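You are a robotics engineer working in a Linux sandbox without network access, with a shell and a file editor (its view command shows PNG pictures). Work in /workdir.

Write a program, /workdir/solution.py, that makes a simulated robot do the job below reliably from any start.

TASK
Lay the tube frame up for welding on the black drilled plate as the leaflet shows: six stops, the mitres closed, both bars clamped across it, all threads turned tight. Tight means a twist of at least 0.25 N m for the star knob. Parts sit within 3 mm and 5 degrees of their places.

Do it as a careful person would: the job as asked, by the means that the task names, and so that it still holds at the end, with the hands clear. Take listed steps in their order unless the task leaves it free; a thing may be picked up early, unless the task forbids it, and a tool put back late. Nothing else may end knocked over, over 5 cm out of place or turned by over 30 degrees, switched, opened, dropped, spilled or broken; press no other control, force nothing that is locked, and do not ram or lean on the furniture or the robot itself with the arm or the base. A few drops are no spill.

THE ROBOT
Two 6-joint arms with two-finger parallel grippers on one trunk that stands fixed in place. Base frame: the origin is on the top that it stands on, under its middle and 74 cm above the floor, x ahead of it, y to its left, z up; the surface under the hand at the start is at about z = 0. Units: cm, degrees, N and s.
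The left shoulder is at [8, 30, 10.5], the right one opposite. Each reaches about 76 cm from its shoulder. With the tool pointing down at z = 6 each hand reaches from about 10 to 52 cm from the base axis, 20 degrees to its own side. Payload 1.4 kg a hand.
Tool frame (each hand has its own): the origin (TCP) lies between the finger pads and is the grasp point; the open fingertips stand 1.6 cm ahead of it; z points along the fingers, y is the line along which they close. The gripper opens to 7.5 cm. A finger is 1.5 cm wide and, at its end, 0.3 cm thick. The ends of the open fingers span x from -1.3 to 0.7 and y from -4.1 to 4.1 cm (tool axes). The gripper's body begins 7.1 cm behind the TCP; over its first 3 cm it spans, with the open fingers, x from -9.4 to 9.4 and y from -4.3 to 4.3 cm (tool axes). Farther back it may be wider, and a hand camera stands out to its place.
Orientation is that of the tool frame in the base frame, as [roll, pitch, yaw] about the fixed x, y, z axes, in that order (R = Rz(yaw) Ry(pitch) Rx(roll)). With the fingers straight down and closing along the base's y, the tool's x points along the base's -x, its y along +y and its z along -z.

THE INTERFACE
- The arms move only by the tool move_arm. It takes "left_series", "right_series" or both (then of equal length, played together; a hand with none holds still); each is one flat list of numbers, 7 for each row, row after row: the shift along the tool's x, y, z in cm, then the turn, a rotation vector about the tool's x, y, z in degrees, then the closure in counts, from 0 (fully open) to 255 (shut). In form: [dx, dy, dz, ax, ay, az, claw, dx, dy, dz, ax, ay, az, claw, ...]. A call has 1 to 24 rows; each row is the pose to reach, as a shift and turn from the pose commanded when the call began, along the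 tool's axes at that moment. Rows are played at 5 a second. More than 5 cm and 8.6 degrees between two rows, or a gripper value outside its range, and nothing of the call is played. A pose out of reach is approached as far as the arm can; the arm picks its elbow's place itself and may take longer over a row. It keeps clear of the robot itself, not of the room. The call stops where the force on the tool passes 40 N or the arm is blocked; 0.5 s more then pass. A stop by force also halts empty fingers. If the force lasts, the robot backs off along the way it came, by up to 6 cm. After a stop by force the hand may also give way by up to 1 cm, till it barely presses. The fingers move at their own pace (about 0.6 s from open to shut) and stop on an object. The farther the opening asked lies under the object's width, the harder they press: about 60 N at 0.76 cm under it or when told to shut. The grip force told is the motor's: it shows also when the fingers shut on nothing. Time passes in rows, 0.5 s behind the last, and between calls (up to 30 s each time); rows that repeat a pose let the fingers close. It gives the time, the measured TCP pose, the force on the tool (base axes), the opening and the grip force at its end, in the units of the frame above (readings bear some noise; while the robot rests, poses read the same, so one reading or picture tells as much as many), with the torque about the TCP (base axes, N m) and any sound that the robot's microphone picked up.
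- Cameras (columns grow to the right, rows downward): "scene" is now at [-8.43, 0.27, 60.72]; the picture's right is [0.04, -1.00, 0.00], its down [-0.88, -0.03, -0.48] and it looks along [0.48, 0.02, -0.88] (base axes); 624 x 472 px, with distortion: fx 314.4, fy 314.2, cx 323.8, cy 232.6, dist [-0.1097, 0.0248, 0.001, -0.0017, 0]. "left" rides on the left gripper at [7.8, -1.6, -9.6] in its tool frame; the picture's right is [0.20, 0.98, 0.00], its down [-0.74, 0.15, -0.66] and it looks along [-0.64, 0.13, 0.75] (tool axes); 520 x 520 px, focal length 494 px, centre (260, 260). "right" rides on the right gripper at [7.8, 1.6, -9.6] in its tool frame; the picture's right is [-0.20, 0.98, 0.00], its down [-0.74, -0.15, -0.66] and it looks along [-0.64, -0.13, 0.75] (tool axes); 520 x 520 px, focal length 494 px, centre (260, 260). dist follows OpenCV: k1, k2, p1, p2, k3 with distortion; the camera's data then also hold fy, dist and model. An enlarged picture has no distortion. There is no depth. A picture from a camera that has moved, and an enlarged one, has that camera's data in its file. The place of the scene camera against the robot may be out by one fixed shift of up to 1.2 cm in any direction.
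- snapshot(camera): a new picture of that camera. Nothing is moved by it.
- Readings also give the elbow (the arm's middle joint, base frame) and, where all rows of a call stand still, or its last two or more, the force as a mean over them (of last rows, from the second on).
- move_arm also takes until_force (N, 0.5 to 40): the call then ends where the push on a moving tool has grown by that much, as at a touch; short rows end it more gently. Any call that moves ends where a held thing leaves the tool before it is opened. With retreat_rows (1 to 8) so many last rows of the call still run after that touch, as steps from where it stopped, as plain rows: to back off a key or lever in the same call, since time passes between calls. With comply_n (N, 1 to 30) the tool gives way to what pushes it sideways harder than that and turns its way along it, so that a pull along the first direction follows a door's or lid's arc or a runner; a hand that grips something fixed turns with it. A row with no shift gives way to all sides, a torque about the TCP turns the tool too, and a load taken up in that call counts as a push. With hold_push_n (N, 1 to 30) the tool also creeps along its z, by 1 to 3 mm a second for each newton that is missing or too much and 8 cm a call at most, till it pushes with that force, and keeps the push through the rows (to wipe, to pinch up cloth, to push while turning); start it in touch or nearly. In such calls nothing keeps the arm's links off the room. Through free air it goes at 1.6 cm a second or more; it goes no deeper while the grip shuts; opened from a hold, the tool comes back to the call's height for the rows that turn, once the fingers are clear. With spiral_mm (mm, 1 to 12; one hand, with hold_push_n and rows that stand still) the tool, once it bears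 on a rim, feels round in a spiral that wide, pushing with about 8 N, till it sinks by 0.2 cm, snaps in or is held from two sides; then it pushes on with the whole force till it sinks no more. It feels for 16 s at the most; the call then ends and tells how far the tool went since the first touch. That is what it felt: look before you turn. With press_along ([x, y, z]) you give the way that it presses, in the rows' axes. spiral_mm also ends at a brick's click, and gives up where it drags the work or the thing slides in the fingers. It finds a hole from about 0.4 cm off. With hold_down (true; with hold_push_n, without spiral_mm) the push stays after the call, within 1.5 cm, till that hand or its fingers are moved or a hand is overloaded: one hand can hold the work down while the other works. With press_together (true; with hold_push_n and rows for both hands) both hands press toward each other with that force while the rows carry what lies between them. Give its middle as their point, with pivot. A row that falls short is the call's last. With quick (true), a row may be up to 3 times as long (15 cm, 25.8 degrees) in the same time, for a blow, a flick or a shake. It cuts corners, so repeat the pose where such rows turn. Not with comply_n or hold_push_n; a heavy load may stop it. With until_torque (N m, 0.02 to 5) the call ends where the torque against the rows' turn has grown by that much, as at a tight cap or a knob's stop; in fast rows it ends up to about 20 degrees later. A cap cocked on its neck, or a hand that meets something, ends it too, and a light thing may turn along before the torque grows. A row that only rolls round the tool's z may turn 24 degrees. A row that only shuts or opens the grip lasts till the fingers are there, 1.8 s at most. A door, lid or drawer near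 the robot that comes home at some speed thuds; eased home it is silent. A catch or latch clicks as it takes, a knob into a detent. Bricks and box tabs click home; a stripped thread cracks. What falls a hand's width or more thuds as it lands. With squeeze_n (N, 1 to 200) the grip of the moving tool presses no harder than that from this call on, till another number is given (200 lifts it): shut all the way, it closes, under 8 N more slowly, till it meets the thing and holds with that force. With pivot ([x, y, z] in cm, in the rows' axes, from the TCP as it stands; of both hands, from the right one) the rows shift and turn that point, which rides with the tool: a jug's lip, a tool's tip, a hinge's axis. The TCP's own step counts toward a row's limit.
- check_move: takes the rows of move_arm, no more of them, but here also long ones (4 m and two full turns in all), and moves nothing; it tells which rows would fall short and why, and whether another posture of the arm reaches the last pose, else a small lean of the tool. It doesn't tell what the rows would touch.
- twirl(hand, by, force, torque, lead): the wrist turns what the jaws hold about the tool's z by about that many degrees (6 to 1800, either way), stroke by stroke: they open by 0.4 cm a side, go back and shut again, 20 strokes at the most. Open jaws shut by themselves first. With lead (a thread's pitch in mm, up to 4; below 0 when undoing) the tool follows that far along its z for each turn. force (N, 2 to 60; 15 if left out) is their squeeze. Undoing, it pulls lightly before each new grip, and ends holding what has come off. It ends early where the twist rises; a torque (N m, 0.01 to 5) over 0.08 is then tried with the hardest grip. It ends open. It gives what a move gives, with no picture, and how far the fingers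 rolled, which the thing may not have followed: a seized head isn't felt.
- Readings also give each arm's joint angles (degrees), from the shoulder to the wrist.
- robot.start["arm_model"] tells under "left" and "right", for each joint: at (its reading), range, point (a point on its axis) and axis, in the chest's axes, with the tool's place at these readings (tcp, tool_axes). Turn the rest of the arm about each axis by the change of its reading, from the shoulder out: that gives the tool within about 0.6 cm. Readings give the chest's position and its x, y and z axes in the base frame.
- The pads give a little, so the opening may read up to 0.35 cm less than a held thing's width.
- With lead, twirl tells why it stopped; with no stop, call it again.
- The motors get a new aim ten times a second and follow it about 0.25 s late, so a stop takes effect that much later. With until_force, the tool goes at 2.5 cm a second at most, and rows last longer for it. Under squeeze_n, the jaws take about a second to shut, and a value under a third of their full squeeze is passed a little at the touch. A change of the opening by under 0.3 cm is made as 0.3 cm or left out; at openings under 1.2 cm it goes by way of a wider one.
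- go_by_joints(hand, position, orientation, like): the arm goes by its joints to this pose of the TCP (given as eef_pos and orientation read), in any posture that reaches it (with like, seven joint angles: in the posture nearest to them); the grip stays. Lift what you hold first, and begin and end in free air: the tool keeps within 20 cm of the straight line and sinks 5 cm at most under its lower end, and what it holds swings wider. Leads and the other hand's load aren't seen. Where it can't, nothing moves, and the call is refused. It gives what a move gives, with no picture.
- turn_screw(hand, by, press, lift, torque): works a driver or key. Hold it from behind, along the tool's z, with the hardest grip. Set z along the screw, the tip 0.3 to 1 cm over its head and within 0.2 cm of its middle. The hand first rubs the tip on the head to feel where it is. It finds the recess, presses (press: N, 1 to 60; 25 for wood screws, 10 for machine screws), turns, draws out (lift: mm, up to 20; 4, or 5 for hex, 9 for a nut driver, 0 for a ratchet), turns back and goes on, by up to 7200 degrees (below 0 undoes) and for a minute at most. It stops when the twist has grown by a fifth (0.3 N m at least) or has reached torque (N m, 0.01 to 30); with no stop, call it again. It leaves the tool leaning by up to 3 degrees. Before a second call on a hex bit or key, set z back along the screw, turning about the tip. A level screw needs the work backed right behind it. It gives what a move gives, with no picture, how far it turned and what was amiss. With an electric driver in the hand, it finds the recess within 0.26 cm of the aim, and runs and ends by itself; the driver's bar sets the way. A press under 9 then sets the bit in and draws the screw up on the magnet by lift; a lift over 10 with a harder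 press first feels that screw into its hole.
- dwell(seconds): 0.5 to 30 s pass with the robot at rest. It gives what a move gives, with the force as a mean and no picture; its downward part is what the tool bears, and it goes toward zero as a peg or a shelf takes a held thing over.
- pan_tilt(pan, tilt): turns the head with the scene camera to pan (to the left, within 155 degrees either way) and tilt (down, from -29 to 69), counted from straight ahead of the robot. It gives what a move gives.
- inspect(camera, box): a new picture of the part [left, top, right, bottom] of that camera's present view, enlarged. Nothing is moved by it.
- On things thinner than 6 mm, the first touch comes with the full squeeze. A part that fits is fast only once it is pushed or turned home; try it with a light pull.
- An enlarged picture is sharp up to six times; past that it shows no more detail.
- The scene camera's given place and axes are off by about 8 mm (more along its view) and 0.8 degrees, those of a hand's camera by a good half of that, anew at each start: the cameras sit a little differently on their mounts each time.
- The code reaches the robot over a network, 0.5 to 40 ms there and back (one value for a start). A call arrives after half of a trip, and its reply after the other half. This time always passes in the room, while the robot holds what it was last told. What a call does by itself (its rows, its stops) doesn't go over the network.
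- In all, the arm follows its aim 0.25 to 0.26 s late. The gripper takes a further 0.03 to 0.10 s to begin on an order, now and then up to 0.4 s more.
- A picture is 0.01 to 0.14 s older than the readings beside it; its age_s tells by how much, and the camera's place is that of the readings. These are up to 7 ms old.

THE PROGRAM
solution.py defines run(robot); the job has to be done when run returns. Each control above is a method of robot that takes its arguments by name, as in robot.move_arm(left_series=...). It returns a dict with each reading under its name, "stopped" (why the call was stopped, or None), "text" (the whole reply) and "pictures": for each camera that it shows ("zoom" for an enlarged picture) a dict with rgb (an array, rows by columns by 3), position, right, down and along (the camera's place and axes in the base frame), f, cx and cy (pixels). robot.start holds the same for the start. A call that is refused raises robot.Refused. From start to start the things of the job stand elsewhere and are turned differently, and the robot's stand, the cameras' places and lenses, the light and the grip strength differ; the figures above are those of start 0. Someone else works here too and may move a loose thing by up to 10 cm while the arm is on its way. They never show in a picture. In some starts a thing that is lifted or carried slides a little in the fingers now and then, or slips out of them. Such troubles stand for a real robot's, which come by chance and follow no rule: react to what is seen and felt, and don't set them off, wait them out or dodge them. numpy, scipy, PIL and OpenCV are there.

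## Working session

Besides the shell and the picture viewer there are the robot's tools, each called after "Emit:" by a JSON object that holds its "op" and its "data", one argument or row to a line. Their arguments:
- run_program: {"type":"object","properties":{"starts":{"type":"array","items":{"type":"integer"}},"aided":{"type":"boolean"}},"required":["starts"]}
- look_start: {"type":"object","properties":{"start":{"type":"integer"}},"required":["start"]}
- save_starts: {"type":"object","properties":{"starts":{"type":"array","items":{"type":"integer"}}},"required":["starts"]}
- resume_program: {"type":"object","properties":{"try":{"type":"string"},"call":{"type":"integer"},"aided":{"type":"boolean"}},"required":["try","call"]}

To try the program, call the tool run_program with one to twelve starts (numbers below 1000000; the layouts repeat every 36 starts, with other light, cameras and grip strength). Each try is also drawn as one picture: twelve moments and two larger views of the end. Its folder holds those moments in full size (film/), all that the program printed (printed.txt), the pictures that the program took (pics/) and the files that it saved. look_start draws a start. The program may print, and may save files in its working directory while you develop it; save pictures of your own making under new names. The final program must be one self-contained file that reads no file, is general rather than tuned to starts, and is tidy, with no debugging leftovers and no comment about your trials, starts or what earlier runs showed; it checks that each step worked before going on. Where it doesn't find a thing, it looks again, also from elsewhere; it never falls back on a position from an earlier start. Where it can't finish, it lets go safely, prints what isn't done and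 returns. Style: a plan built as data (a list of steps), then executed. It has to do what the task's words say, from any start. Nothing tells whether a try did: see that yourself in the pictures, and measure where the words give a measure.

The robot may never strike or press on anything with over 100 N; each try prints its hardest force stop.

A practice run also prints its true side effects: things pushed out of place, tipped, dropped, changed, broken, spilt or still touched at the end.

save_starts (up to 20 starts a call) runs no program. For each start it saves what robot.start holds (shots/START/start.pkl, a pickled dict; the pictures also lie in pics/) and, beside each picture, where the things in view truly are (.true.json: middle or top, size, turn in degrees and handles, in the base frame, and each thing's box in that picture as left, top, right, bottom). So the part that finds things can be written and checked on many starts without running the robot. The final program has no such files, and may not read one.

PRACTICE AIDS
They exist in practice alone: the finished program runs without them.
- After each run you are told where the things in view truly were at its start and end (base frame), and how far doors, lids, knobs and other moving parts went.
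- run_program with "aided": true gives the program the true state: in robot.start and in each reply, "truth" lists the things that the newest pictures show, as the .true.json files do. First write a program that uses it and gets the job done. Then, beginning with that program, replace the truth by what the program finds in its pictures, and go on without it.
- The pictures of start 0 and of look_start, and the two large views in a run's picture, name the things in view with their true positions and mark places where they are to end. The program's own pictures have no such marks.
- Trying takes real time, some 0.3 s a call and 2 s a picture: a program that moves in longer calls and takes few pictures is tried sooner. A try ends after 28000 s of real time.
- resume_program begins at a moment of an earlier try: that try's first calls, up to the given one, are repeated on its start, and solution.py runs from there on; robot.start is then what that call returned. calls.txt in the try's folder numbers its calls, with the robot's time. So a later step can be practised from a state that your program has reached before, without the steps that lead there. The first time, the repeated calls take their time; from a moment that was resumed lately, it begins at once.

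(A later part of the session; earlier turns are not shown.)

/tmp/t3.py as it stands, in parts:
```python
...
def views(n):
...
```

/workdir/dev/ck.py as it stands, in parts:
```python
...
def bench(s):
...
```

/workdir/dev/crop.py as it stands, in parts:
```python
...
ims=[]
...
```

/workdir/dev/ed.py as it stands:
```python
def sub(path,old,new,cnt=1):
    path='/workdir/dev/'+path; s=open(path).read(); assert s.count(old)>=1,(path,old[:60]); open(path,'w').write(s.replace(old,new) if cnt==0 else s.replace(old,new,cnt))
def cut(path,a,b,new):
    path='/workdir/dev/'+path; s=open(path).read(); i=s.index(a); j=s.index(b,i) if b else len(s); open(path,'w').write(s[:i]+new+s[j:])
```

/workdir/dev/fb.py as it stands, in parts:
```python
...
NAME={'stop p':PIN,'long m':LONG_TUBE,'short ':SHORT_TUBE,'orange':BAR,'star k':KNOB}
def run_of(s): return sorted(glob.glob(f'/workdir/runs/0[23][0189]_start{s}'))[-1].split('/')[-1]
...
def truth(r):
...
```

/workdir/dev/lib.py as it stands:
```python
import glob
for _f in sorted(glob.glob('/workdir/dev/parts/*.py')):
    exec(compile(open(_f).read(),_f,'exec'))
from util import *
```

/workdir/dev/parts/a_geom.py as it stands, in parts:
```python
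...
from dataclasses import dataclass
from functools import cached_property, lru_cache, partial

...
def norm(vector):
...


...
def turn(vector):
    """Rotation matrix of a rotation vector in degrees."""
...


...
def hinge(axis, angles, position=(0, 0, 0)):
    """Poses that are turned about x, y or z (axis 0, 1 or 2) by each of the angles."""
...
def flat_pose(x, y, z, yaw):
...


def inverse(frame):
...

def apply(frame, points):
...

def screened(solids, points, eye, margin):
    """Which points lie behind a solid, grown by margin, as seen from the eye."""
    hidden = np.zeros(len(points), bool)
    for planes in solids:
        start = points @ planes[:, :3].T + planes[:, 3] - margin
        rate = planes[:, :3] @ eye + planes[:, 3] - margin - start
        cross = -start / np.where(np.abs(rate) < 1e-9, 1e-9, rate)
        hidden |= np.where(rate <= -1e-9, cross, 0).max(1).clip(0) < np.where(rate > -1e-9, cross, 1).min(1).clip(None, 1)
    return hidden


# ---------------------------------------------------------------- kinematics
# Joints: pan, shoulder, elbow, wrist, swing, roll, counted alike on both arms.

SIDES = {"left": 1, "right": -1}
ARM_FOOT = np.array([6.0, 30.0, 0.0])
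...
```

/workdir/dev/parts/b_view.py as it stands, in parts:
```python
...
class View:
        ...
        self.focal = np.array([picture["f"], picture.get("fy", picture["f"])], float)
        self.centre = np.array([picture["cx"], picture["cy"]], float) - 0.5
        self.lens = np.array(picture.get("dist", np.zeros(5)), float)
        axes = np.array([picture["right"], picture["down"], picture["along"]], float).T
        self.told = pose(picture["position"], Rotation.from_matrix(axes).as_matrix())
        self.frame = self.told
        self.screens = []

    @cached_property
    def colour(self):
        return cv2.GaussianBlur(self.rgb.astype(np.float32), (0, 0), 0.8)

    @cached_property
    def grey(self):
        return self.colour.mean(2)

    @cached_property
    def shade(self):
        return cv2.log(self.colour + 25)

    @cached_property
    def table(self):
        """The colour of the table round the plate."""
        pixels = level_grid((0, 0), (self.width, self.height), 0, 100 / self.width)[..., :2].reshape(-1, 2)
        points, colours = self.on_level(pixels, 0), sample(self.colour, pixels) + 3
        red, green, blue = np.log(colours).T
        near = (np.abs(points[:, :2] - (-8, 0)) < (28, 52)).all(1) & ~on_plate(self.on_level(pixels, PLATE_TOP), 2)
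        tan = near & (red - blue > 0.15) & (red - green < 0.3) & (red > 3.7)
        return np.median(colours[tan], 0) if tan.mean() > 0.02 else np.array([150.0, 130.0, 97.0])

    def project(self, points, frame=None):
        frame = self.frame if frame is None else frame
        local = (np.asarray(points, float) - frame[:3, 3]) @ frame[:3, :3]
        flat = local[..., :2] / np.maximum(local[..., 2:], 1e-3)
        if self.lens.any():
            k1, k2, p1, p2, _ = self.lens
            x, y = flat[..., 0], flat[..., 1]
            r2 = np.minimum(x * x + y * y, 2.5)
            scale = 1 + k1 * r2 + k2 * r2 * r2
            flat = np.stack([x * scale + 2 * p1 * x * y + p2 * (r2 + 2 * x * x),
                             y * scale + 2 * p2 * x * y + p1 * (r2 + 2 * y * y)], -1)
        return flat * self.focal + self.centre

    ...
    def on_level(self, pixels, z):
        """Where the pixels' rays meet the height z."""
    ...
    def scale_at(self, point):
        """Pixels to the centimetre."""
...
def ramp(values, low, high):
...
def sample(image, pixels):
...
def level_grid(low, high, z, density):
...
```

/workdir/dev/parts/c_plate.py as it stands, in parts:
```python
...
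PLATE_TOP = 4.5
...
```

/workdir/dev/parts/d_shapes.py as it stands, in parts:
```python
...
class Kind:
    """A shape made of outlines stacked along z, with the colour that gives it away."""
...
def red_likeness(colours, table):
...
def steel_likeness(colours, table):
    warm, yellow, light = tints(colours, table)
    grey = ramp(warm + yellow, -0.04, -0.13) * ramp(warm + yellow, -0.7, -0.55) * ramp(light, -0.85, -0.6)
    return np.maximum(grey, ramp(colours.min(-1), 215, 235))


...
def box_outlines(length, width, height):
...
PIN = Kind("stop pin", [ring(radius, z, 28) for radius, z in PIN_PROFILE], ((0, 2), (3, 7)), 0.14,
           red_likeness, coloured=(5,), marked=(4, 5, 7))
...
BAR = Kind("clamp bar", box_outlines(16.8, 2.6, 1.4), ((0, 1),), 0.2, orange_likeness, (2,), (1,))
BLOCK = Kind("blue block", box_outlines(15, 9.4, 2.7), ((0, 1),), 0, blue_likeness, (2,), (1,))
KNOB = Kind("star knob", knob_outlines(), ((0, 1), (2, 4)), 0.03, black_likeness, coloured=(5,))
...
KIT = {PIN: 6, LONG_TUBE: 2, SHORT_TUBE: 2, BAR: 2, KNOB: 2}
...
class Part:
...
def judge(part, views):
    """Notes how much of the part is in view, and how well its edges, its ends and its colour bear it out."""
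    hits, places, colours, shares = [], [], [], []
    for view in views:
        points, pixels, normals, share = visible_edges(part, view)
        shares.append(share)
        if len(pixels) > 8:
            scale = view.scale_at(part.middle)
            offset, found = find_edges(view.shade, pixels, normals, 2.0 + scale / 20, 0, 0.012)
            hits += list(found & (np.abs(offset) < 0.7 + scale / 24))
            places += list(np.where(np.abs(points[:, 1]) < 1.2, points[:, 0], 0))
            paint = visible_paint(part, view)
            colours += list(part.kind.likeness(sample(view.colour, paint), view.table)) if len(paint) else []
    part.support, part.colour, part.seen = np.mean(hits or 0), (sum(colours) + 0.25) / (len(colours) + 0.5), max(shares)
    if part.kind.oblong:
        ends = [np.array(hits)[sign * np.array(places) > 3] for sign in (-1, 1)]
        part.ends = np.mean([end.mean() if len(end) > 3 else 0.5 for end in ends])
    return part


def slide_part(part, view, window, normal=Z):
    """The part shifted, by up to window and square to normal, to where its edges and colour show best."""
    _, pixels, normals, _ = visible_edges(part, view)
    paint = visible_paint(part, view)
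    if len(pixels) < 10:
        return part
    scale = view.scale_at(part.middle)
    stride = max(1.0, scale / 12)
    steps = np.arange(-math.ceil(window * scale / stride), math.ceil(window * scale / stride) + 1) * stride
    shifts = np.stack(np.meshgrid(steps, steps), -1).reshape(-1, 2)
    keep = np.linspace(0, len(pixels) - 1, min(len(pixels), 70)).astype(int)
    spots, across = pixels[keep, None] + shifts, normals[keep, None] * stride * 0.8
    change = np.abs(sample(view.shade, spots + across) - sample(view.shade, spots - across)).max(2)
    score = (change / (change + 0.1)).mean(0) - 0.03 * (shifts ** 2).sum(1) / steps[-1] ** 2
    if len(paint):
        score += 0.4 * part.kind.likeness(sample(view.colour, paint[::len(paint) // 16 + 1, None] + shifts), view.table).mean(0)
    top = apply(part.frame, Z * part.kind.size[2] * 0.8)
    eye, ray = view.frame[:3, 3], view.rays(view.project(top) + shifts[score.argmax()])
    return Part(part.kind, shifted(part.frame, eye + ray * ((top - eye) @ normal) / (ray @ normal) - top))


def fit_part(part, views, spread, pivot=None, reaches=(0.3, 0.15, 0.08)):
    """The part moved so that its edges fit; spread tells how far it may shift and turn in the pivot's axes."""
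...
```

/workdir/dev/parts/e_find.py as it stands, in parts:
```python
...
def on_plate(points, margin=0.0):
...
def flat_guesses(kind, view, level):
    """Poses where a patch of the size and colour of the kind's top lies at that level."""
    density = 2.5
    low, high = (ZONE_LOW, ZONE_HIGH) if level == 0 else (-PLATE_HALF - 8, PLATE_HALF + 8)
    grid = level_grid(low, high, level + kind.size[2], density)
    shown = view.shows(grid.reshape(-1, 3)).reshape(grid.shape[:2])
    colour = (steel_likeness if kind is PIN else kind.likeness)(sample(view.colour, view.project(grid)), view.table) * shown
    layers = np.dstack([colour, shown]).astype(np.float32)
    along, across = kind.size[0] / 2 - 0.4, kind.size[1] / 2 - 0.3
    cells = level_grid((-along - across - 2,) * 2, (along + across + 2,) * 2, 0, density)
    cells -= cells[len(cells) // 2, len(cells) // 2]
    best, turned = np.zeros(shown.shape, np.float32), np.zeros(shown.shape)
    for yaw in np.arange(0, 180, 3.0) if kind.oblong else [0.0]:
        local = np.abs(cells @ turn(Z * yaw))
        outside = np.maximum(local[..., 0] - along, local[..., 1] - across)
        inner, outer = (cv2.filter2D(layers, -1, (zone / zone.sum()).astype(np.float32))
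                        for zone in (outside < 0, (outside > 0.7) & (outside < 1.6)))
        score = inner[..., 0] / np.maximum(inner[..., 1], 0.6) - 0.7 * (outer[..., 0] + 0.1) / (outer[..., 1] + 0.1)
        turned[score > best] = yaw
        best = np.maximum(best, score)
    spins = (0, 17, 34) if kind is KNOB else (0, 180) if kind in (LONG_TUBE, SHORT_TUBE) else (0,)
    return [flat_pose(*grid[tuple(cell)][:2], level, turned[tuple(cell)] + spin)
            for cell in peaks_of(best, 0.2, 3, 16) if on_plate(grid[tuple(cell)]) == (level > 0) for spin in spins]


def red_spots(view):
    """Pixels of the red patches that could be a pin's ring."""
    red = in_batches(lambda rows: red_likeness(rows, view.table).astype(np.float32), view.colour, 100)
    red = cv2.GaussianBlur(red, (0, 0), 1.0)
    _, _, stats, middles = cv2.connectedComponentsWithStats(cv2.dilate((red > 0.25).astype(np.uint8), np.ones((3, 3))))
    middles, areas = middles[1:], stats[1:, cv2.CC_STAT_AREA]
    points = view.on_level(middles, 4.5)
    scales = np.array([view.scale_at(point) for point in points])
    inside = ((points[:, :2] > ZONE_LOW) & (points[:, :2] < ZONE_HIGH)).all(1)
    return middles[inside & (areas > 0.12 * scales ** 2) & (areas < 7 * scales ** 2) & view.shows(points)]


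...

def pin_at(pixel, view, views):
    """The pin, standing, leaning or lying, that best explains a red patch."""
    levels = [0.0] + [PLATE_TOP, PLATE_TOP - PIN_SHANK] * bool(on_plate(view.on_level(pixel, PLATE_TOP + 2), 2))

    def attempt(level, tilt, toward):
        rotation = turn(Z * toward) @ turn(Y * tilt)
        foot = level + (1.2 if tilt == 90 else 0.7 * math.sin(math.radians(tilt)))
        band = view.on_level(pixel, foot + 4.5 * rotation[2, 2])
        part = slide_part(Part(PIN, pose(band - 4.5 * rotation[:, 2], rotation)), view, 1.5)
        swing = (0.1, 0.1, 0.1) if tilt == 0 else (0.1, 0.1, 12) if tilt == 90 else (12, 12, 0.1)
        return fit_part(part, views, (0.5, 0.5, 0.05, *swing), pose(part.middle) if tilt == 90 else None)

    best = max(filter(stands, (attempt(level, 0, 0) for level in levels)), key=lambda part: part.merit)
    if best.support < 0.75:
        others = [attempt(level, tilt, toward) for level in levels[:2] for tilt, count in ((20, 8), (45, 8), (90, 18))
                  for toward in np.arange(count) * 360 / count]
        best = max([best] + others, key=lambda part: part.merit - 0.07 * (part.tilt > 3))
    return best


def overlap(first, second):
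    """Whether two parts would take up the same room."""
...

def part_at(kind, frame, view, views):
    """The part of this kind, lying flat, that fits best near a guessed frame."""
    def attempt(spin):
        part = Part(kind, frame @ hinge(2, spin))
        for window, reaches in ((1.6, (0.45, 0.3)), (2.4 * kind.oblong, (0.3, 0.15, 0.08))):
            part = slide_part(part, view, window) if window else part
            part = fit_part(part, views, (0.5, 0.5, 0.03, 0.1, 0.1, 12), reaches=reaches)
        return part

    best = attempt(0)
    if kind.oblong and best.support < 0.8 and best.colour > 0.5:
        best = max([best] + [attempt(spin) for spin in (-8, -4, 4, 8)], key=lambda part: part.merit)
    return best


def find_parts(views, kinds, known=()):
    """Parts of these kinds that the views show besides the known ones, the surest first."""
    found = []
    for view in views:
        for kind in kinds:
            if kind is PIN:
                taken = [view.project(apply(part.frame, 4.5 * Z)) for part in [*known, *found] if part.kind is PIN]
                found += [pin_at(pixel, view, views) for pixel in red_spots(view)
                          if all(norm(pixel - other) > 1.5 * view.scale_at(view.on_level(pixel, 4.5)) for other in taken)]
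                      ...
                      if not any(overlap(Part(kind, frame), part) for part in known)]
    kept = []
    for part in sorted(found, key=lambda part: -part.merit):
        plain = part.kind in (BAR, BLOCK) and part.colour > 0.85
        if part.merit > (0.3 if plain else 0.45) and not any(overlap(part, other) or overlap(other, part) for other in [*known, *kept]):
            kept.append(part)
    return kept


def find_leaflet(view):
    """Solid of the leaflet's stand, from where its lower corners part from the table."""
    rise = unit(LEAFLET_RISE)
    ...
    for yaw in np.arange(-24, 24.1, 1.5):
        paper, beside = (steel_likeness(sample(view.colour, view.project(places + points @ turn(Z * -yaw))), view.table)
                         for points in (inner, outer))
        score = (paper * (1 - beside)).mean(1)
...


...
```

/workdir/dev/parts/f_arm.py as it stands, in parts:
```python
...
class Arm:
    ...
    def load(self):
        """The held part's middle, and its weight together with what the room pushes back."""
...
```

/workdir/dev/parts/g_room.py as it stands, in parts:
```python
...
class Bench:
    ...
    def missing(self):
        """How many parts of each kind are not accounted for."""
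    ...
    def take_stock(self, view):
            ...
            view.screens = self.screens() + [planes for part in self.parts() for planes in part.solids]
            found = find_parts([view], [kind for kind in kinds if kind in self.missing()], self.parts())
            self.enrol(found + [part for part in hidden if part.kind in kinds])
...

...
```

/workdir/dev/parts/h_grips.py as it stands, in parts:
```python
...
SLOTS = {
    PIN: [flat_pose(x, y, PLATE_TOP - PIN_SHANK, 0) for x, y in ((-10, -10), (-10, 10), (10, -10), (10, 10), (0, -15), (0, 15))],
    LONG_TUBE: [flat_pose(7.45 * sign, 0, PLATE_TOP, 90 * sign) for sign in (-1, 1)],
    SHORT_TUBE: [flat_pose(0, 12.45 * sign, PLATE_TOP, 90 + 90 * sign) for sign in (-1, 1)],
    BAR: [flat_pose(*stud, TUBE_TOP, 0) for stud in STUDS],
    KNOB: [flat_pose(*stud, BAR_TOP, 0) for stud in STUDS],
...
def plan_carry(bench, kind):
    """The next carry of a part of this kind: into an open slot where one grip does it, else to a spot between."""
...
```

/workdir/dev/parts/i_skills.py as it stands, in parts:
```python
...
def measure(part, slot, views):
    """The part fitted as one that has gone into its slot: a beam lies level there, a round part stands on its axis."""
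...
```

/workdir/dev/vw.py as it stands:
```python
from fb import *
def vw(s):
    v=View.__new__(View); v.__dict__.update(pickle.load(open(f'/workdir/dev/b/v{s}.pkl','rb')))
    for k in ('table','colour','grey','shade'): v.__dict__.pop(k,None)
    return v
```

View /tmp/m.png

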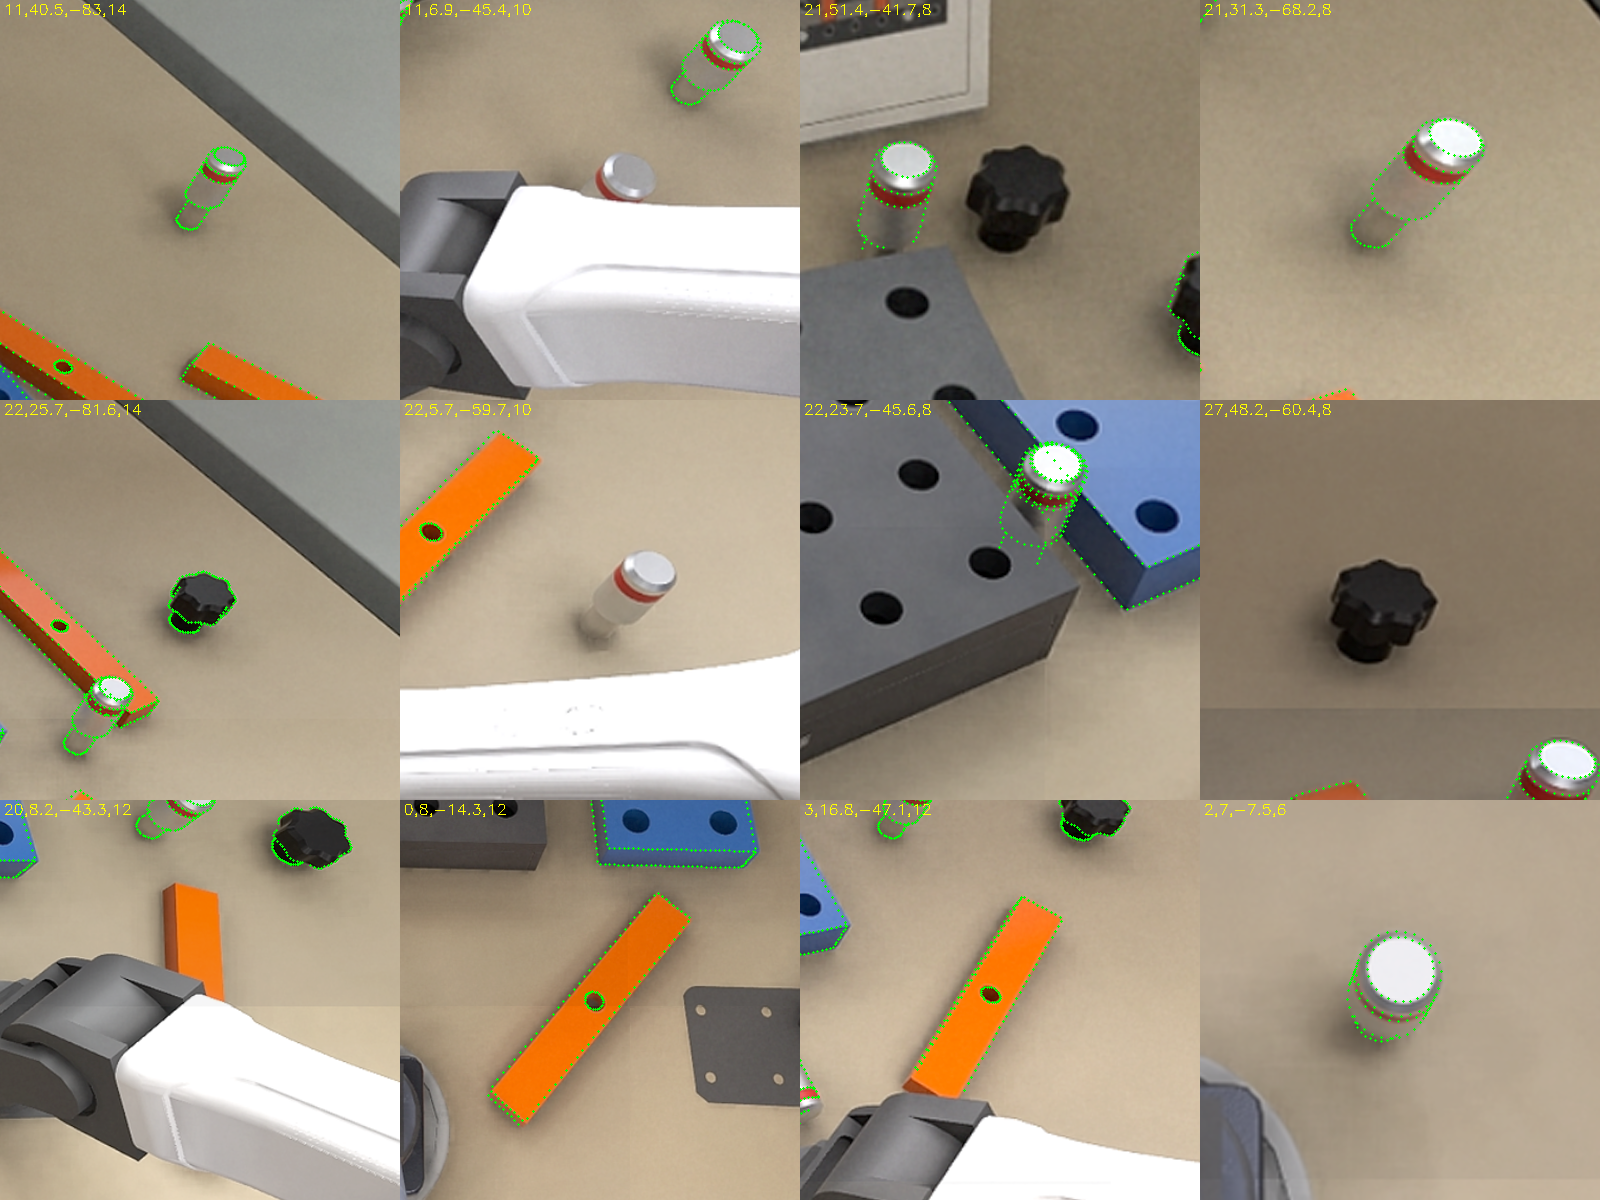

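```bash
cd /workdir/dev; python3 - <<'E'
from ed import *
cut('parts/b_view.py','    @cached_property\n    def table','    def project','''    @cached_property
    def table(self):
        """A small picture of the colour that the bare table has, or would have, all over the view."""
        pixels = level_grid((0, 0), (self.width, self.height), 0, 100 / self.width)[..., :2].swapaxes(0, 1)
        points, colours = self.on_level(pixels, 0), sample(self.colour, pixels)
        red, green, blue = np.moveaxis(np.log(colours + 3), -1, 0)
        tan = (np.abs(points[..., :2]) < (34, 56)).all(-1) & ~on_plate(self.on_level(pixels, PLATE_TOP), 2)
        tan &= (red - blue > 0.15) & (red - green < 0.3) & (red > 3.5)
        if tan.mean() < 0.02:
            return np.full_like(colours, (150, 130, 97))
        tan &= red - blue > np.median((red - blue)[tan]) - 0.1
        sums, counts = (cv2.GaussianBlur(np.float32(layer), (0, 0), 5) for layer in (colours * tan[..., None], tan))
        return (sums + 0.03 * np.median(colours[tan], 0)) / (counts[..., None] + 0.03)

    def likeness(self, measure, pixels):
        """How well the pixels agree with a colour, which is measured against the table's."""
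        return measure(sample(self.colour, pixels), sample(self.table, pixels * 100 / self.width))

''')
sub('parts/d_shapes.py','list(part.kind.likeness(sample(view.colour, paint), view.table))','list(view.likeness(part.kind.likeness, paint))')
sub('parts/d_shapes.py','part.kind.likeness(sample(view.colour, paint[::len(paint) // 16 + 1, None] + shifts), view.table).mean(0)','view.likeness(part.kind.likeness, paint[::len(paint) // 16 + 1, None] + shifts).mean(0)')
sub('parts/e_find.py','(steel_likeness if kind is PIN else kind.likeness)(sample(view.colour, view.project(grid)), view.table) * shown','view.likeness(steel_likeness if kind is PIN else kind.likeness, view.project(grid)) * shown')
sub('parts/e_find.py','red_likeness(rows, view.table).astype(np.float32)','red_likeness(rows, view.table.mean((0, 1))).astype(np.float32)')
sub('parts/e_find.py','''(steel_likeness(sample(view.colour, view.project(places + points @ turn(Z * -yaw))), view.table)
                         for points in (inner, outer))''','''(view.likeness(steel_likeness, view.project(places + points @ turn(Z * -yaw))) for points in (inner, outer))''')
cut('parts/e_find.py','    kept = []','def find_leaflet','''    kept = []
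    for part in sorted(found, key=lambda part: -part.merit):
        plain = part.kind in (BAR, BLOCK) and part.colour > 0.85
        if part.merit > (0.3 if plain else 0.45) and not any(clash(part, other, views[0]) for other in [*known, *kept]):
            kept.append(part)
    return kept


''')
sub('parts/e_find.py','def part_at','''def clash(first, second, view):
    """Whether two parts would take up the same room, or are one part seen at two distances."""
    tops = [view.project(apply(part.frame, 1.7 * part.kind.middle)) for part in (first, second)]
    twins = first.kind is second.kind and norm(tops[0] - tops[1]) < view.scale_at(first.middle)
    return twins or overlap(first, second) or overlap(second, first)


def part_at''')
E
grep -n "view.table\|\.table" parts/*.py; export OMP_NUM_THREADS=1 OPENBLAS_NUM_THREADS=1; python3 -m cProfile -o /tmp/p.prof fb.py redo 27; python3 -c "
import pstats; pstats.Stats('/tmp/p.prof').sort_stats('cumtime').print_stats(28)" | tail -36 | cut -c1-150
```

```text
parts/b_view.py:47:        return measure(sample(self.colour, pixels), sample(self.table, pixels * 100 / self.width))
parts/e_find.py:48:    red = in_batches(lambda rows: red_likeness(rows, view.table.mean((0, 1))).astype(np.float32), view.colour, 100)
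55s 27: n=14  err 0.99
         7409645 function calls (7392602 primitive calls) in 55.700 seconds

   Ordered by: cumulative time
   List reduced from 2712 to 28 due to restriction <28>

   ncalls  tottime  percall  cumtime  percall filename:lineno(function)
    539/1    0.010    0.000   55.715   55.715 {built-in method builtins.exec}
        1    0.002    0.002   55.715   55.715 fb.py:1(<module>)
        1    0.000    0.000   54.733   54.733 /workdir/dev/parts/g_room.py:102(take_stock)
        2    0.003    0.001   54.479   27.239 /workdir/dev/parts/e_find.py:111(find_parts)
      157    0.002    0.000   44.143    0.281 /workdir/dev/parts/e_find.py:96(part_at)
      485    0.281    0.001   44.139    0.091 /workdir/dev/parts/e_find.py:98(attempt)
      909    4.901    0.005   26.063    0.029 /workdir/dev/parts/d_shapes.py:172(slide_part)
      976    0.135    0.000   18.021    0.018 /workdir/dev/parts/d_shapes.py:193(fit_part)
   583274   17.206    0.000   17.206    0.000 {method 'reduce' of 'numpy.ufunc' objects}
    10555    8.402    0.001   15.764    0.001 /workdir/dev/parts/a_geom.py:182(screened)
     6227    0.121    0.000   15.652    0.003 /workdir/dev/parts/b_view.py:76(shows)
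   208564    0.133    0.000   11.926    0.000 {method 'max' of 'numpy.ndarray' objects}
     4328    0.125    0.000   11.601    0.003 /workdir/dev/parts/d_shapes.py:139(visible_edges)
       12    0.206    0.017    9.794    0.816 /workdir/dev/parts/e_find.py:21(flat_guesses)
     1452    0.043    0.000    6.244    0.004 /workdir/dev/parts/e_find.py:36(<genexpr>)
      968    6.177    0.006    6.177    0.006 {filter2D}
     9032    0.144    0.000    5.795    0.001 /workdir/dev/parts/b_view.py:108(sample)
      976    0.102    0.000    5.039    0.005 /workdir/dev/parts/d_shapes.py:152(judge)
     2443    0.590    0.000    5.002    0.002 /workdir/dev/parts/a_geom.py:116(solve)
   200499    0.118    0.000    4.820    0.000 {method 'min' of 'numpy.ndarray' objects}
    51121    0.377    0.000    3.992    0.000 /workdir/dev/parts/d_shapes.py:207(residual)
     9032    3.867    0.000    3.867    0.000 {remap}
     1897    0.118    0.000    3.449    0.002 /workdir/dev/parts/b_view.py:45(likeness)
     1885    0.023    0.000    3.296    0.002 /workdir/dev/parts/d_shapes.py:147(visible_paint)
    54792    0.250    0.000    2.386    0.000 /workdir/dev/parts/a_geom.py:89(nudge_about)
     1662    0.055    0.000    2.346    0.001 /workdir/dev/parts/d_shapes.py:73(steel_likeness)
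```

```bash
cd /workdir/dev; python3 - <<'E'
from ed import *
cut('parts/a_geom.py','def screened','# ---------------------------------------------------------------- kinematics','''def screened(solids, points, eye, margin):
    """Which points lie behind a solid, grown by margin, as seen from the eye."""
    hidden, columns = np.zeros(len(points), bool), np.vstack([np.transpose(points), np.ones(len(points))])
    for planes in solids:
        start, end = planes @ columns - margin, planes[:, :3] @ eye + planes[:, 3] - margin
        near = np.flatnonzero((start[end > 0] <= 0).all(0))
        if len(near):
            rate = end[:, None] - start[:, near]
            cross = -start[:, near] / np.where(np.abs(rate) < 1e-9, 1e-9, rate)
            first, last = np.where(rate <= -1e-9, cross, 0).max(0), np.where(rate > -1e-9, cross, 1).min(0)
            hidden[near] |= first.clip(0) < last.clip(None, 1)
    return hidden


''')
sub('parts/d_shapes.py','np.abs(sample(view.shade, spots + across) - sample(view.shade, spots - across)).max(2)','reduce(np.maximum, cv2.split(cv2.absdiff(sample(view.shade, spots + across), sample(view.shade, spots - across))))')
sub('parts/d_shapes.py','ramp(colours.min(-1), 215, 235)','ramp(reduce(np.minimum, np.moveaxis(colours, -1, 0)), 215, 235)')
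sub('parts/a_geom.py','lru_cache, partial','lru_cache, partial, reduce')
cut('parts/e_find.py','def part_at','def find_parts','''def part_at(kind, frame, view, views):
    """The part of this kind, lying flat, that fits best near a guessed frame."""
    part = Part(kind, frame)
    for window, reaches in ((1.6, (0.45, 0.3)), (2.4 * kind.oblong, (0.3, 0.15, 0.08))):
        part = slide_part(part, view, window) if window else part
        part = fit_part(part, views, (0.5, 0.5, 0.03, 0.1, 0.1, 12), reaches=reaches)
    return part


''')
sub('parts/e_find.py','''    kept = []
''','''        sure = [part for part in found if part.support > 0.8 and part.colour > 0.5]
        found += [part_at(part.kind, part.frame @ hinge(2, spin), view, views) for part in found for spin in (-8, -4, 4, 8)
                  if part.kind.oblong and part.colour > 0.5 and not any(overlap(part, other) for other in sure)]
    kept = []
''')
E
export OMP_NUM_THREADS=1 OPENBLAS_NUM_THREADS=1; python3 -m cProfile -o /tmp/p.prof fb.py redo 27; python3 -c "
import pstats; pstats.Stats('/tmp/p.prof').sort_stats('cumtime').print_stats(16)" | tail -20 | cut -c1-150
```

```text
32s 27: n=14  err 0.99

   ncalls  tottime  percall  cumtime  percall filename:lineno(function)
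    539/1    0.010    0.000   32.678   32.678 {built-in method builtins.exec}
        1    0.002    0.002   32.678   32.678 fb.py:1(<module>)
        1    0.000    0.000   31.626   31.626 /workdir/dev/parts/g_room.py:102(take_stock)
        2    0.006    0.003   31.374   15.687 /workdir/dev/parts/e_find.py:105(find_parts)
      413    0.089    0.000   22.954    0.056 /workdir/dev/parts/e_find.py:96(part_at)
      832    0.116    0.000   12.027    0.014 /workdir/dev/parts/d_shapes.py:193(fit_part)
      765    3.495    0.005   11.002    0.014 /workdir/dev/parts/d_shapes.py:172(slide_part)
       12    0.230    0.019    7.236    0.603 /workdir/dev/parts/e_find.py:21(flat_guesses)
     8966    4.156    0.000    6.772    0.001 /workdir/dev/parts/a_geom.py:182(screened)
     5288    0.103    0.000    6.727    0.001 /workdir/dev/parts/b_view.py:76(shows)
     3678    0.100    0.000    6.304    0.002 /workdir/dev/parts/d_shapes.py:139(visible_edges)
     1452    0.027    0.000    6.230    0.004 /workdir/dev/parts/e_find.py:36(<genexpr>)
      968    6.165    0.006    6.165    0.006 {filter2D}
     2080    0.474    0.000    4.305    0.002 /workdir/dev/parts/a_geom.py:116(solve)
     7658    0.107    0.000    4.153    0.001 /workdir/dev/parts/b_view.py:108(sample)
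    43561    0.333    0.000    3.468    0.000 /workdir/dev/parts/d_shapes.py:207(residual)
```

```bash
cd /workdir/dev; python3 - <<'E'
from ed import *
cut('parts/e_find.py','def find_parts','def find_leaflet','''def surest(found, known, view):
    """The best of all that clash, the surest first."""
    kept = []
    for part in sorted(found, key=lambda part: -part.merit):
        if not any(clash(part, other, view) for other in [*known, *kept]):
            kept.append(part)
    return kept


def find_parts(view, kinds, known):
    """Parts of these kinds that the view shows besides the known ones."""
    found = []
    if PIN in kinds:
        taken = [view.project(apply(part.frame, 4.5 * Z)) for part in known if part.kind is PIN]
        found += [pin_at(pixel, view) for pixel in red_spots(view)
                  if all(norm(pixel - other) > 1.5 * view.scale_at(view.on_level(pixel, 4.5)) for other in taken)]
    found += [part_at(kind, frame, view) for kind in kinds for level in (0.0, PLATE_TOP) for frame in flat_guesses(kind, view, level)
              if not any(overlap(Part(kind, frame), part) for part in known)]
    found += [part_at(part.kind, part.frame @ hinge(2, spin), view) for part in surest(found, known, view)
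              if part.kind.oblong and part.merit < 0.65 and part.colour > 0.6 for spin in (-8, -4, 4, 8)]
    return [part for part in surest(found, known, view)
            if part.merit > (0.3 if part.kind in (BAR, BLOCK) and part.colour > 0.85 else 0.45)]


''')
sub('parts/e_find.py','def part_at(kind, frame, view, views)','def part_at(kind, frame, view)')
sub('parts/e_find.py','fit_part(part, views, (0.5, 0.5, 0.03','fit_part(part, [view], (0.5, 0.5, 0.03')
sub('parts/e_find.py','def pin_at(pixel, view, views)','def pin_at(pixel, view)')
sub('parts/e_find.py','fit_part(part, views, (0.5, 0.5, 0.05','fit_part(part, [view], (0.5, 0.5, 0.05')
sub('parts/g_room.py','find_parts([view], ','find_parts(view, ',0)
E
export OMP_NUM_THREADS=1 OPENBLAS_NUM_THREADS=1; (python3 fb.py redo $(seq 0 17) > /tmp/fb1.txt 2>&1 &  python3 fb.py redo $(seq 18 35) > /tmp/fb2.txt 2>&1; wait); cat /tmp/fb1.txt /tmp/fb2.txt
```

```text
18s 0: n=13  EXTRA(star knob,[ 23.8 -43.    1.5],0.90) err 0.52
19s 1: n=12  MISS('star k', 51.2, -38.7, 1.5, -165.0, 0) EXTRA(star knob,[ 53.1 -38.1   1.5],0.95) EXTRA(short tube,[43.5 58.3  1.3],0.90) EXTRA(stop pin,[ 30.5 -43.9   2.7],0.83) err 1.84
17s 2: n=13  [stop p (7.0, -7.5) tilt 0/0 m0.53] EXTRA(stop pin,[ 29.2 -43.3   2.7],0.82) err 0.47
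18s 3: n=14  [stop p (14.6, -32.6) tilt 90/90 m0.84] [orange (16.8, -47.1) tilt 0/0 m0.46] err 1.52
16s 4: n=13  EXTRA(short tube,[39.4 54.9  1.2],0.85) err 0.79
18s 5: n=14  err 0.81
18s 6: n=13  EXTRA(stop pin,[ 33.8 -46.6   2.7],0.84) err 1.05
17s 7: n=14  err 0.42
17s 8: n=14  err 1.49
19s 9: n=14  [stop p (35.4, -29.5) tilt 24/24 m0.85] err 1.05
19s 10: n=13  EXTRA(short tube,[48.  56.7  1.2],0.81) err 0.60
17s 11: n=13  MISS('stop p', 6.9, -45.4, 2.7, 149.0, 0) EXTRA(stop pin,[ 40.5 -83.2   2.7],0.79) err 0.61
18s 12: n=13  MISS('star k', 49.1, -17.4, 1.5, -90.0, 0) EXTRA(stop pin,[ 16.4 -51.2   2.7],0.85) EXTRA(star knob,[ 21.8 -12.9   6. ],0.46) err 1.10
23s 13: n=13  EXTRA(stop pin,[ 17.9 -58.8   2.7],0.86) err 1.24
19s 14: n=13  [stop p (22.8, -18.7) tilt 27/22 m0.67] EXTRA(stop pin,[ 28.1 -48.    2.7],0.81) err 1.23
19s 15: n=14  err 1.28
26s 16: n=14  err 1.52
18s 17: n=13  [stop p (42.9, -38.1) tilt 90/90 m0.56] MISS('orange', 5.4, -44.5, 0.7, -96.0, 0) [orange (11.8, -60.9) tilt 0/0 m0.53] MISS('star k', 25.6, -38.5, 1.5, -107.0, 0) EXTRA(star knob,[ 44.4 -59.2   1.5],0.99) err 1.43
18s 18: n=11  [stop p (15.8, -15.2) tilt 90/90 m0.67] EXTRA(star knob,[ 26.3 -44.3   1.5],0.98) EXTRA(stop pin,[ 33.7 -53.8   2.7],0.83) EXTRA(short tube,[30.7 48.7  1.2],0.73) err 1.28
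16s 19: n=14  MISS('stop p', 63.6, -33.3, 2.7, 97.0, 0) MISS('short ', 37.0, 27.6, 1.3, 2.0, 0) MISS('short ', 46.3, 41.1, 1.3, -172.0, 0) EXTRA(short tube,[47.7 39.4  1.2],0.96) EXTRA(short tube,[38.3 26.   1.2],0.91) EXTRA(stop pin,[ 64.2 -35.3   2.7],0.80) err 1.97
17s 20: n=12  [stop p (19.2, -23.5) tilt 22/22 m0.85] MISS('orange', 8.2, -43.3, 0.7, 73.0, 0) EXTRA(stop pin,[ 20.5 -45.4   2.7],0.85) EXTRA(stop pin,[ 27.4 -44.5   2.7],0.83) err 0.67
18s 21: n=13  EXTRA(stop pin,[ 31.3 -68.2   2.7],0.78) err 0.82
17s 22: n=13  MISS('stop p', 5.7, -59.7, 2.7, -60.0, 0) [orange (13.5, -55.0) tilt 0/0 m0.57] EXTRA(star knob,[ 25.7 -81.6   1.5],0.89) err 0.97
21s 23: n=14  err 1.00
17s 24: n=14  [stop p (14.1, -8.6) tilt 90/90 m0.73] err 1.41
18s 25: n=14  err 0.35
24s 26: n=13  EXTRA(short tube,[27.5 49.7  1.2],0.80) err 1.12
16s 27: n=14  err 0.99
20s 28: n=12  [stop p (35.0, -42.7) tilt 90/90 m0.71] EXTRA(clamp bar,[ 19.  -40.1   0.7],0.77) EXTRA(stop pin,[ 54.6 -44.7   2.7],0.84) err 1.40
17s 29: n=14  err 0.81
19s 30: n=14  [stop p (33.8, -8.6) tilt 24/24 m0.86] [stop p (45.2, -18.4) tilt 90/90 m0.84] err 1.66
23s 31: n=14  [orange (17.3, -35.4) tilt 0/0 m0.40] err 1.17
19s 32: n=14  err 0.52
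21s 33: n=14  [stop p (2.1, -16.6) tilt 0/0 m0.52] err 0.61
21s 34: n=14  err 0.99
18s 35: n=14  err 0.62
```

```bash
cd /workdir/dev; python3 crop.py 12,49.1,-17.4,8 12,21.8,-12.9,10 17,25.6,-38.5,8 17,42.9,-38.1,8 31,17.3,-35.4,11 17,11.8,-60.9,11 33,2.1,-16.6,7 14,22.8,-18.7,6
```

```text
(no output)
```

View /tmp/m.png

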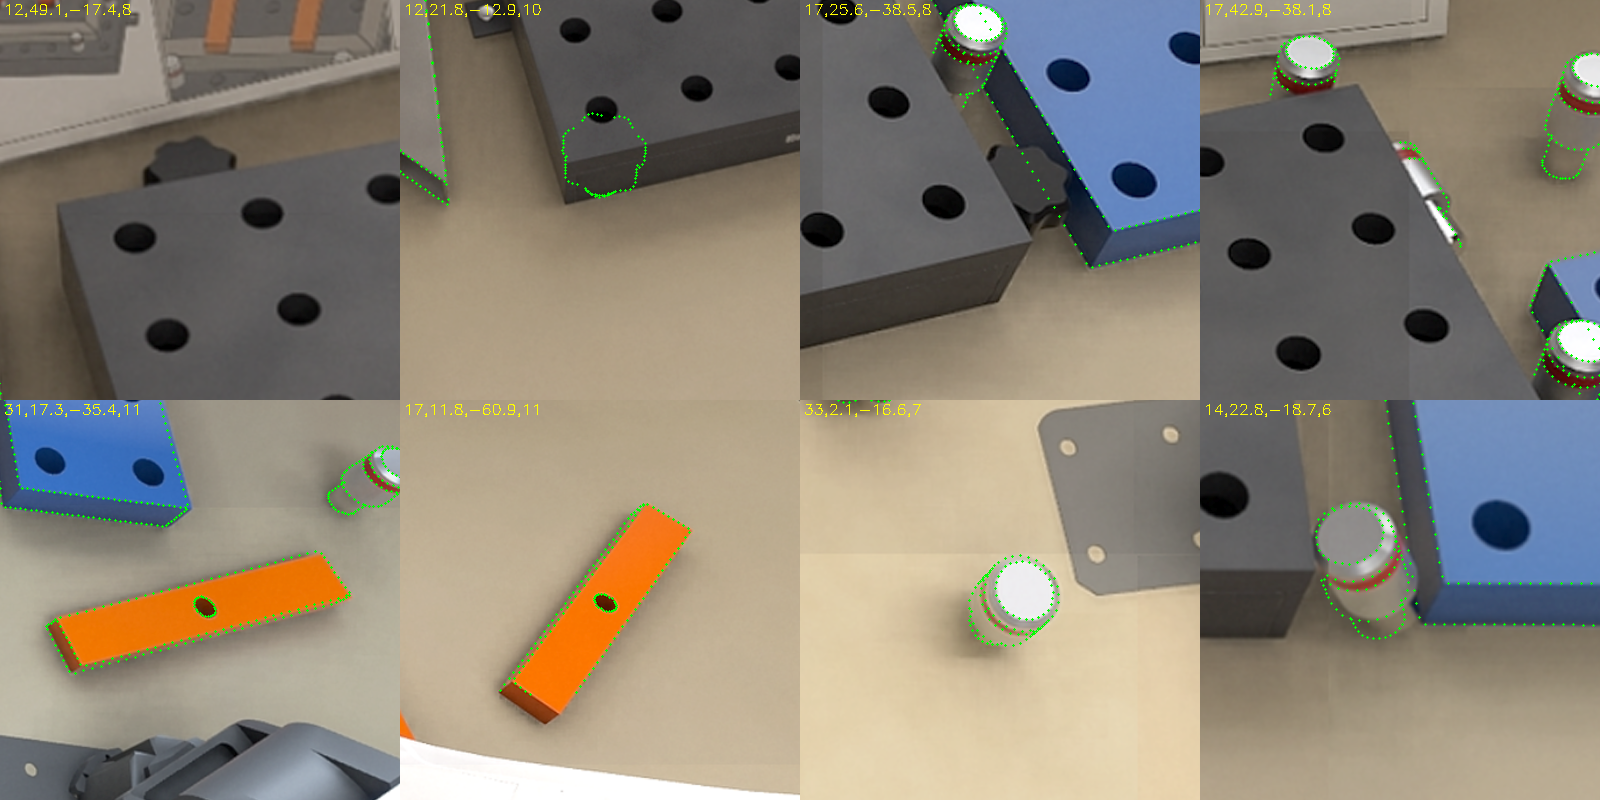

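```bash
cd /workdir/dev; python3 - <<'E'
import json,glob
for x in json.load(open('/workdir/shots/0/pics/000_scene.true.json'))['things']: print(x['name'],x['size'])
E
grep -h -A4 "carry clamp" ../runs/028_start*/trace.txt | grep -h " grip " | head; grep -h -A4 "carry long" ../runs/028_start*/trace.txt | grep -h " grip " | head -5
python3 - <<'E'
from vw import *
import lib
for s in (31,0,3,17,22,5,7,8):
    b=bench(s); v=vw(s); out=[]
    for p in [p for p in b.loose if p.kind is BAR]:
        r=[]
        for w,h in ((2.4,1.4),(2.5,1.4),(2.6,1.4),(2.4,1.2),(2.5,1.2),(2.6,1.2)):
            k=Kind('x',box_outlines(16.8,w,h),((0,1),),0.2,orange_likeness,(2,),(1,))
            r.append(round(float(fit_part(Part(k,p.frame),[v],(0.5,0.5,0.03,.1,.1,5)).support),2))
        out.append(r)
    print(s,out)
E
```

```text
stop pin [2.4, 2.4, 5.4]
stop pin [2.4, 2.4, 5.4]
stop pin [2.4, 2.4, 5.4]
stop pin [2.4, 2.4, 5.4]
stop pin [2.4, 2.4, 5.4]
stop pin [2.4, 2.4, 5.4]
long mitred tube [27.4, 2.5, 2.5]
long mitred tube [27.4, 2.5, 2.5]
short mitred tube [17.4, 2.5, 2.5]
short mitred tube [17.4, 2.5, 2.5]
orange clamp bar [2.6, 16.8, 1.4]
orange clamp bar [2.6, 16.8, 1.4]
star knob [4.0, 4.0, 3.0]
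frame leaflet [42.0, 19.3, 26.5]
[404] grip 2.55 60.20
[426] grip 2.54 59.50
[484] grip 2.56 50.50
[504] grip 2.54 50.10
[218] grip 2.48 59.90
[261] grip 2.47 60.30
[277] grip 2.48 59.90
[252] grip 2.48 49.70
[296] grip 2.48 49.70
31 [[0.99, 0.99, 0.99, 0.74, 0.99, 1.0], [0.74, 0.65, 0.47, 0.74, 0.7, 0.46]]
0 [[0.79, 1.0, 0.95, 0.73, 1.0, 1.0], [0.85, 0.9, 0.64, 0.91, 0.9, 0.65]]
3 [[0.97, 1.0, 1.0, 0.76, 0.97, 1.0], [0.75, 0.46, 0.42, 0.78, 0.41, 0.44]]
17 [[0.65, 0.73, 0.53, 0.65, 0.75, 0.59]]
22 [[0.82, 0.93, 0.93, 0.69, 0.77, 0.92], [0.75, 0.72, 0.49, 0.8, 0.74, 0.56]]
5 [[0.72, 1.0, 1.0, 0.72, 0.79, 1.0], [0.7, 1.0, 1.0, 0.7, 0.86, 1.0]]
7 [[0.75, 0.99, 0.99, 0.74, 0.8, 0.99], [0.99, 0.99, 0.98, 0.74, 0.93, 0.98]]
8 [[0.75, 0.99, 0.99, 0.74, 0.88, 0.99], [0.94, 0.99, 0.99, 0.75, 0.94, 0.99]]
```

```bash
cd /workdir/dev; python3 - <<'E'
from ed import *
sub('parts/e_find.py','''    return [part for part in surest(found, known, view)
            if part.merit > (0.3 if part.kind in (BAR, BLOCK) and part.colour > 0.85 else 0.45)]''','''    return [part for part in surest(found, known, view)
            if part.merit > (0.3 if part.kind in (BAR, BLOCK) and part.colour > 0.85 else 0.6 if part.kind is KNOB else 0.45)]''')
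E
cat > plansim.py <<'E'
import sys,time; sys.path.insert(0,'/workdir/dev')
from fb import *
def prep(s):
    b=bench(s); b.loose=[p for p in b.loose if not (p.kind is KNOB and p.merit<0.6)]
    for t in truth(run_of(s)):
        k=NAME[t[0]]
        if k in b.missing() and all(norm(apply(inverse(b.base),p.middle)-t[1:4])>2.6 for p in b.loose):
            b.loose.append(Part(k,b.base@flat_pose(t[1],t[2],0,t[4]+90*(k is BAR))))
    return b
def sim(s,kinds=KIT):
    b=prep(s); t0=time.time(); out=f'{s}:'
    for k in KIT:
        if k in kinds: out+=f' | {k.name[:2]}'
        for _ in range(3*KIT[k]*(k in kinds)):
            if not any(p.kind is k for p in b.loose): break
            try: c=plan_carry(b,k)
            except Setback as e:
                out+=f' STUCK{[(*apply(inverse(b.base),p.middle)[:2].round().tolist(),round(p.tilt)) for p in b.loose if p.kind is k]}'; break
            out+=f" {c.arm.side[0]}{'' if c.number is not None else '*'}{c.cost:.0f}"
            c.part.frame=c.slot
            if c.number is not None: b.loose.remove(c.part); b.placed[k,c.number]=c.part
        for n,S in enumerate(SLOTS[k]): b.placed.setdefault((k,n),Part(k,S))
        b.loose=[p for p in b.loose if p.kind is not k]
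    print(out,f'{time.time()-t0:.0f}s',flush=True)
if __name__=='__main__':
    for s in map(int,sys.argv[1:]): sim(s)
E
export OMP_NUM_THREADS=1 OPENBLAS_NUM_THREADS=1; (timeout 570 python3 plansim.py $(seq 0 17) > /tmp/ps1.txt 2>&1 &  timeout 570 python3 plansim.py $(seq 18 35) > /tmp/ps2.txt 2>&1; wait); cat /tmp/ps1.txt /tmp/ps2.txt
```

```text
0: | st r8 r9 r9 r9 l10 l10 | lo l10 l16 | sh l12 l12 | cl r11 r12 | st r9 r*22 l10 35s
1: | st r8 r8 r9 r10 l10 r13 | lo l10 l11 | sh l12 l*21 l12 | cl l10 r12 | st r*18 l9 r*18 l9 23s
2: | st r8 r9 l10 r10 l12 r12 | lo l10 l*22 l11 | sh l12 l14 | cl r10 r10 | st r9 r*18 l10 33s
3: | st r8 r8 l9 r9 r9 STUCK[(15.0, -33.0, 90)] | lo l11 r13 | sh l12 l*22 r12 | cl r9 r10 | st r9 r10 29s
4: | st r8 l8 r8 r9 r10 l15 | lo l10 l11 | sh l12 l14 | cl r9 r10 | st r9 l9 24s
5: | st r8 r8 r8 r9 r11 r16 | lo l10 l16 | sh l*22 l12 l*22 r12 | cl r9 r16 | st r9 r10 28s
6: | st r8 r8 l8 r9 l9 r11 | lo l10 l*24 l11 | sh l15 l*22 l12 | cl r10 r10 | st r9 r*18 l10 30s
7: | st l8 r9 r9 l10 l11 r14 | lo l10 l11 | sh l12 l12 | cl r10 r12 | st l12 r*18 l9 25s
8: | st r8 r8 l9 r9 l9 r9 | lo l10 l*21 l11 | sh l12 l23 | cl r9 r10 | st r9 r*19 l9 30s
9: | st r8 r9 l9 r9 r10 r11 | lo l11 l11 | sh l*22 l12 l*22 r12 | cl r9 r9 | st r9 r*19 r10 29s
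10: | st l8 r8 l9 l9 r9 r10 | lo l10 l11 | sh l12 l12 | cl r12 r13 | st l9 r*18 l9 31s
11: | st r8 r9 r9 r9 r12 r23 | lo r11 r15 | sh r13 l15 | cl r9 r11 | st r9 r*21 r9 20s
12: | st r8 r8 r9 r9 r9 r10 | lo r11 r11 | sh r13 r13 | cl r9 r10 | st r*21 r9 STUCK[(49.0, -17.0, 0)] 21s
13: | st r8 r9 r9 r9 r9 r13 | lo r10 r18 | sh r15 l17 | cl r10 r11 | st r9 r*21 r9 21s
14: | st r8 r8 l8 r9 l10 r13 | lo l11 l*24 r11 | sh l12 l13 | cl r11 r10 | st r9 l13 27s
15: | st l8 l8 l9 l9 l10 l10 | lo l10 l10 | sh l12 l13 | cl l10 r17 | st r*17 l9 r*18 l9 41s
16: | st r8 l9 r9 r9 r17 STUCK[(14.0, -32.0, 0)] | lo l11 r14 | sh l12 l*22 r12 | cl r10 r11 | st r9 r10 24s
17: | st r8 r9 r9 r10 l10 STUCK[(43.0, -39.0, 90)] | lo r10 r11 | sh r15 l*21 r12 | cl r9 r12 | st r10 r11 23s
18: | st r8 r9 l9 r10 r10 STUCK[(15.0, -15.0, 90)] | lo l10 l10 | sh l12 l*23 r13 | cl r10 r10 | st r9 r*19 l10 34s
19: | st r9 r10 r10 l10 l14 STUCK[(16.0, -31.0, 0)] | lo l12 l12 | sh l12 l*22 r12 | cl r9 r9 | st r9 r10 32s
20: | st r8 r9 l9 r9 l11 l13 | lo l10 r21 | sh l13 l21 | cl r10 r14 | st r9 r11 36s
21: | st r9 r9 r9 r9 l9 r10 | lo l11 r11 | sh l14 r15 | cl r9 r11 | st r9 r10 20s
22: | st r8 r9 r9 r10 r10 STUCK[(16.0, -32.0, 0)] | lo r10 r10 | sh r14 l*21 r12 | cl r9 r9 | st r9 r*19 r9 21s
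23: | st r8 l9 r9 r11 r14 l21 | lo l10 l10 | sh l12 l12 | cl l17 r17 | st l11 r*19 l10 27s
24: | st l9 r9 l9 l9 r11 STUCK[(14.0, -8.0, 90)] | lo l10 l10 | sh l12 l13 | cl r13 r*22 l10 | st l11 l*21 l9 30s
25: | st r8 r9 r12 l12 r18 STUCK[(14.0, -32.0, 0)] | lo r10 r12 | sh r13 r14 | cl r9 r10 | st r9 r*18 r9 24s
26: | st l8 r9 l9 r9 r9 l14 | lo l10 l11 | sh l12 l*21 l12 | cl r10 r12 | st r*18 l9 r*18 l9 28s
27: | st r8 r8 r8 r9 r15 r18 | lo r11 l11 | sh r18 l*22 r12 | cl r9 r11 | st r9 r11 23s
28: | st r8 r9 l9 r9 r9 STUCK[(34.0, -43.0, 90)] | lo l10 l11 | sh l12 l18 | cl r10 r13 | st r13 r13 21s
29: | st r8 r8 r9 r9 r13 r18 | lo l10 r13 | sh l13 l*22 r12 | cl r9 r9 | st r9 r10 21s
30: | st r8 l8 r9 l10 l10 STUCK[(45.0, -18.0, 90)] | lo l10 l10 | sh l12 l13 | cl r11 r12 | st r*18 l9 r*18 l9 34s
31: | st r8 r8 l8 r9 r9 STUCK[(51.0, -11.0, 0)] | lo l10 l11 | sh l12 l17 | cl r9 r18 | st r9 r10 22s
32: | st r8 r9 l10 l10 l11 r16 | lo l10 l18 | sh l12 l18 | cl r9 r11 | st r9 r*19 l10 28s
33: | st r8 r8 l9 r9 r9 l9 | lo l10 l*20 l11 | sh l13 l14 | cl r9 r10 | st r9 l10 26s
34: | st r8 r9 r9 r9 r9 r11 | lo r10 r11 | sh r12 r16 | cl r9 r13 | st r10 r*21 r9 19s
35: | st r8 r8 l8 l8 l10 l12 | lo l10 l11 | sh l12 l13 | cl r11 r12 | st r*18 l9 r*18 l9 43s
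```

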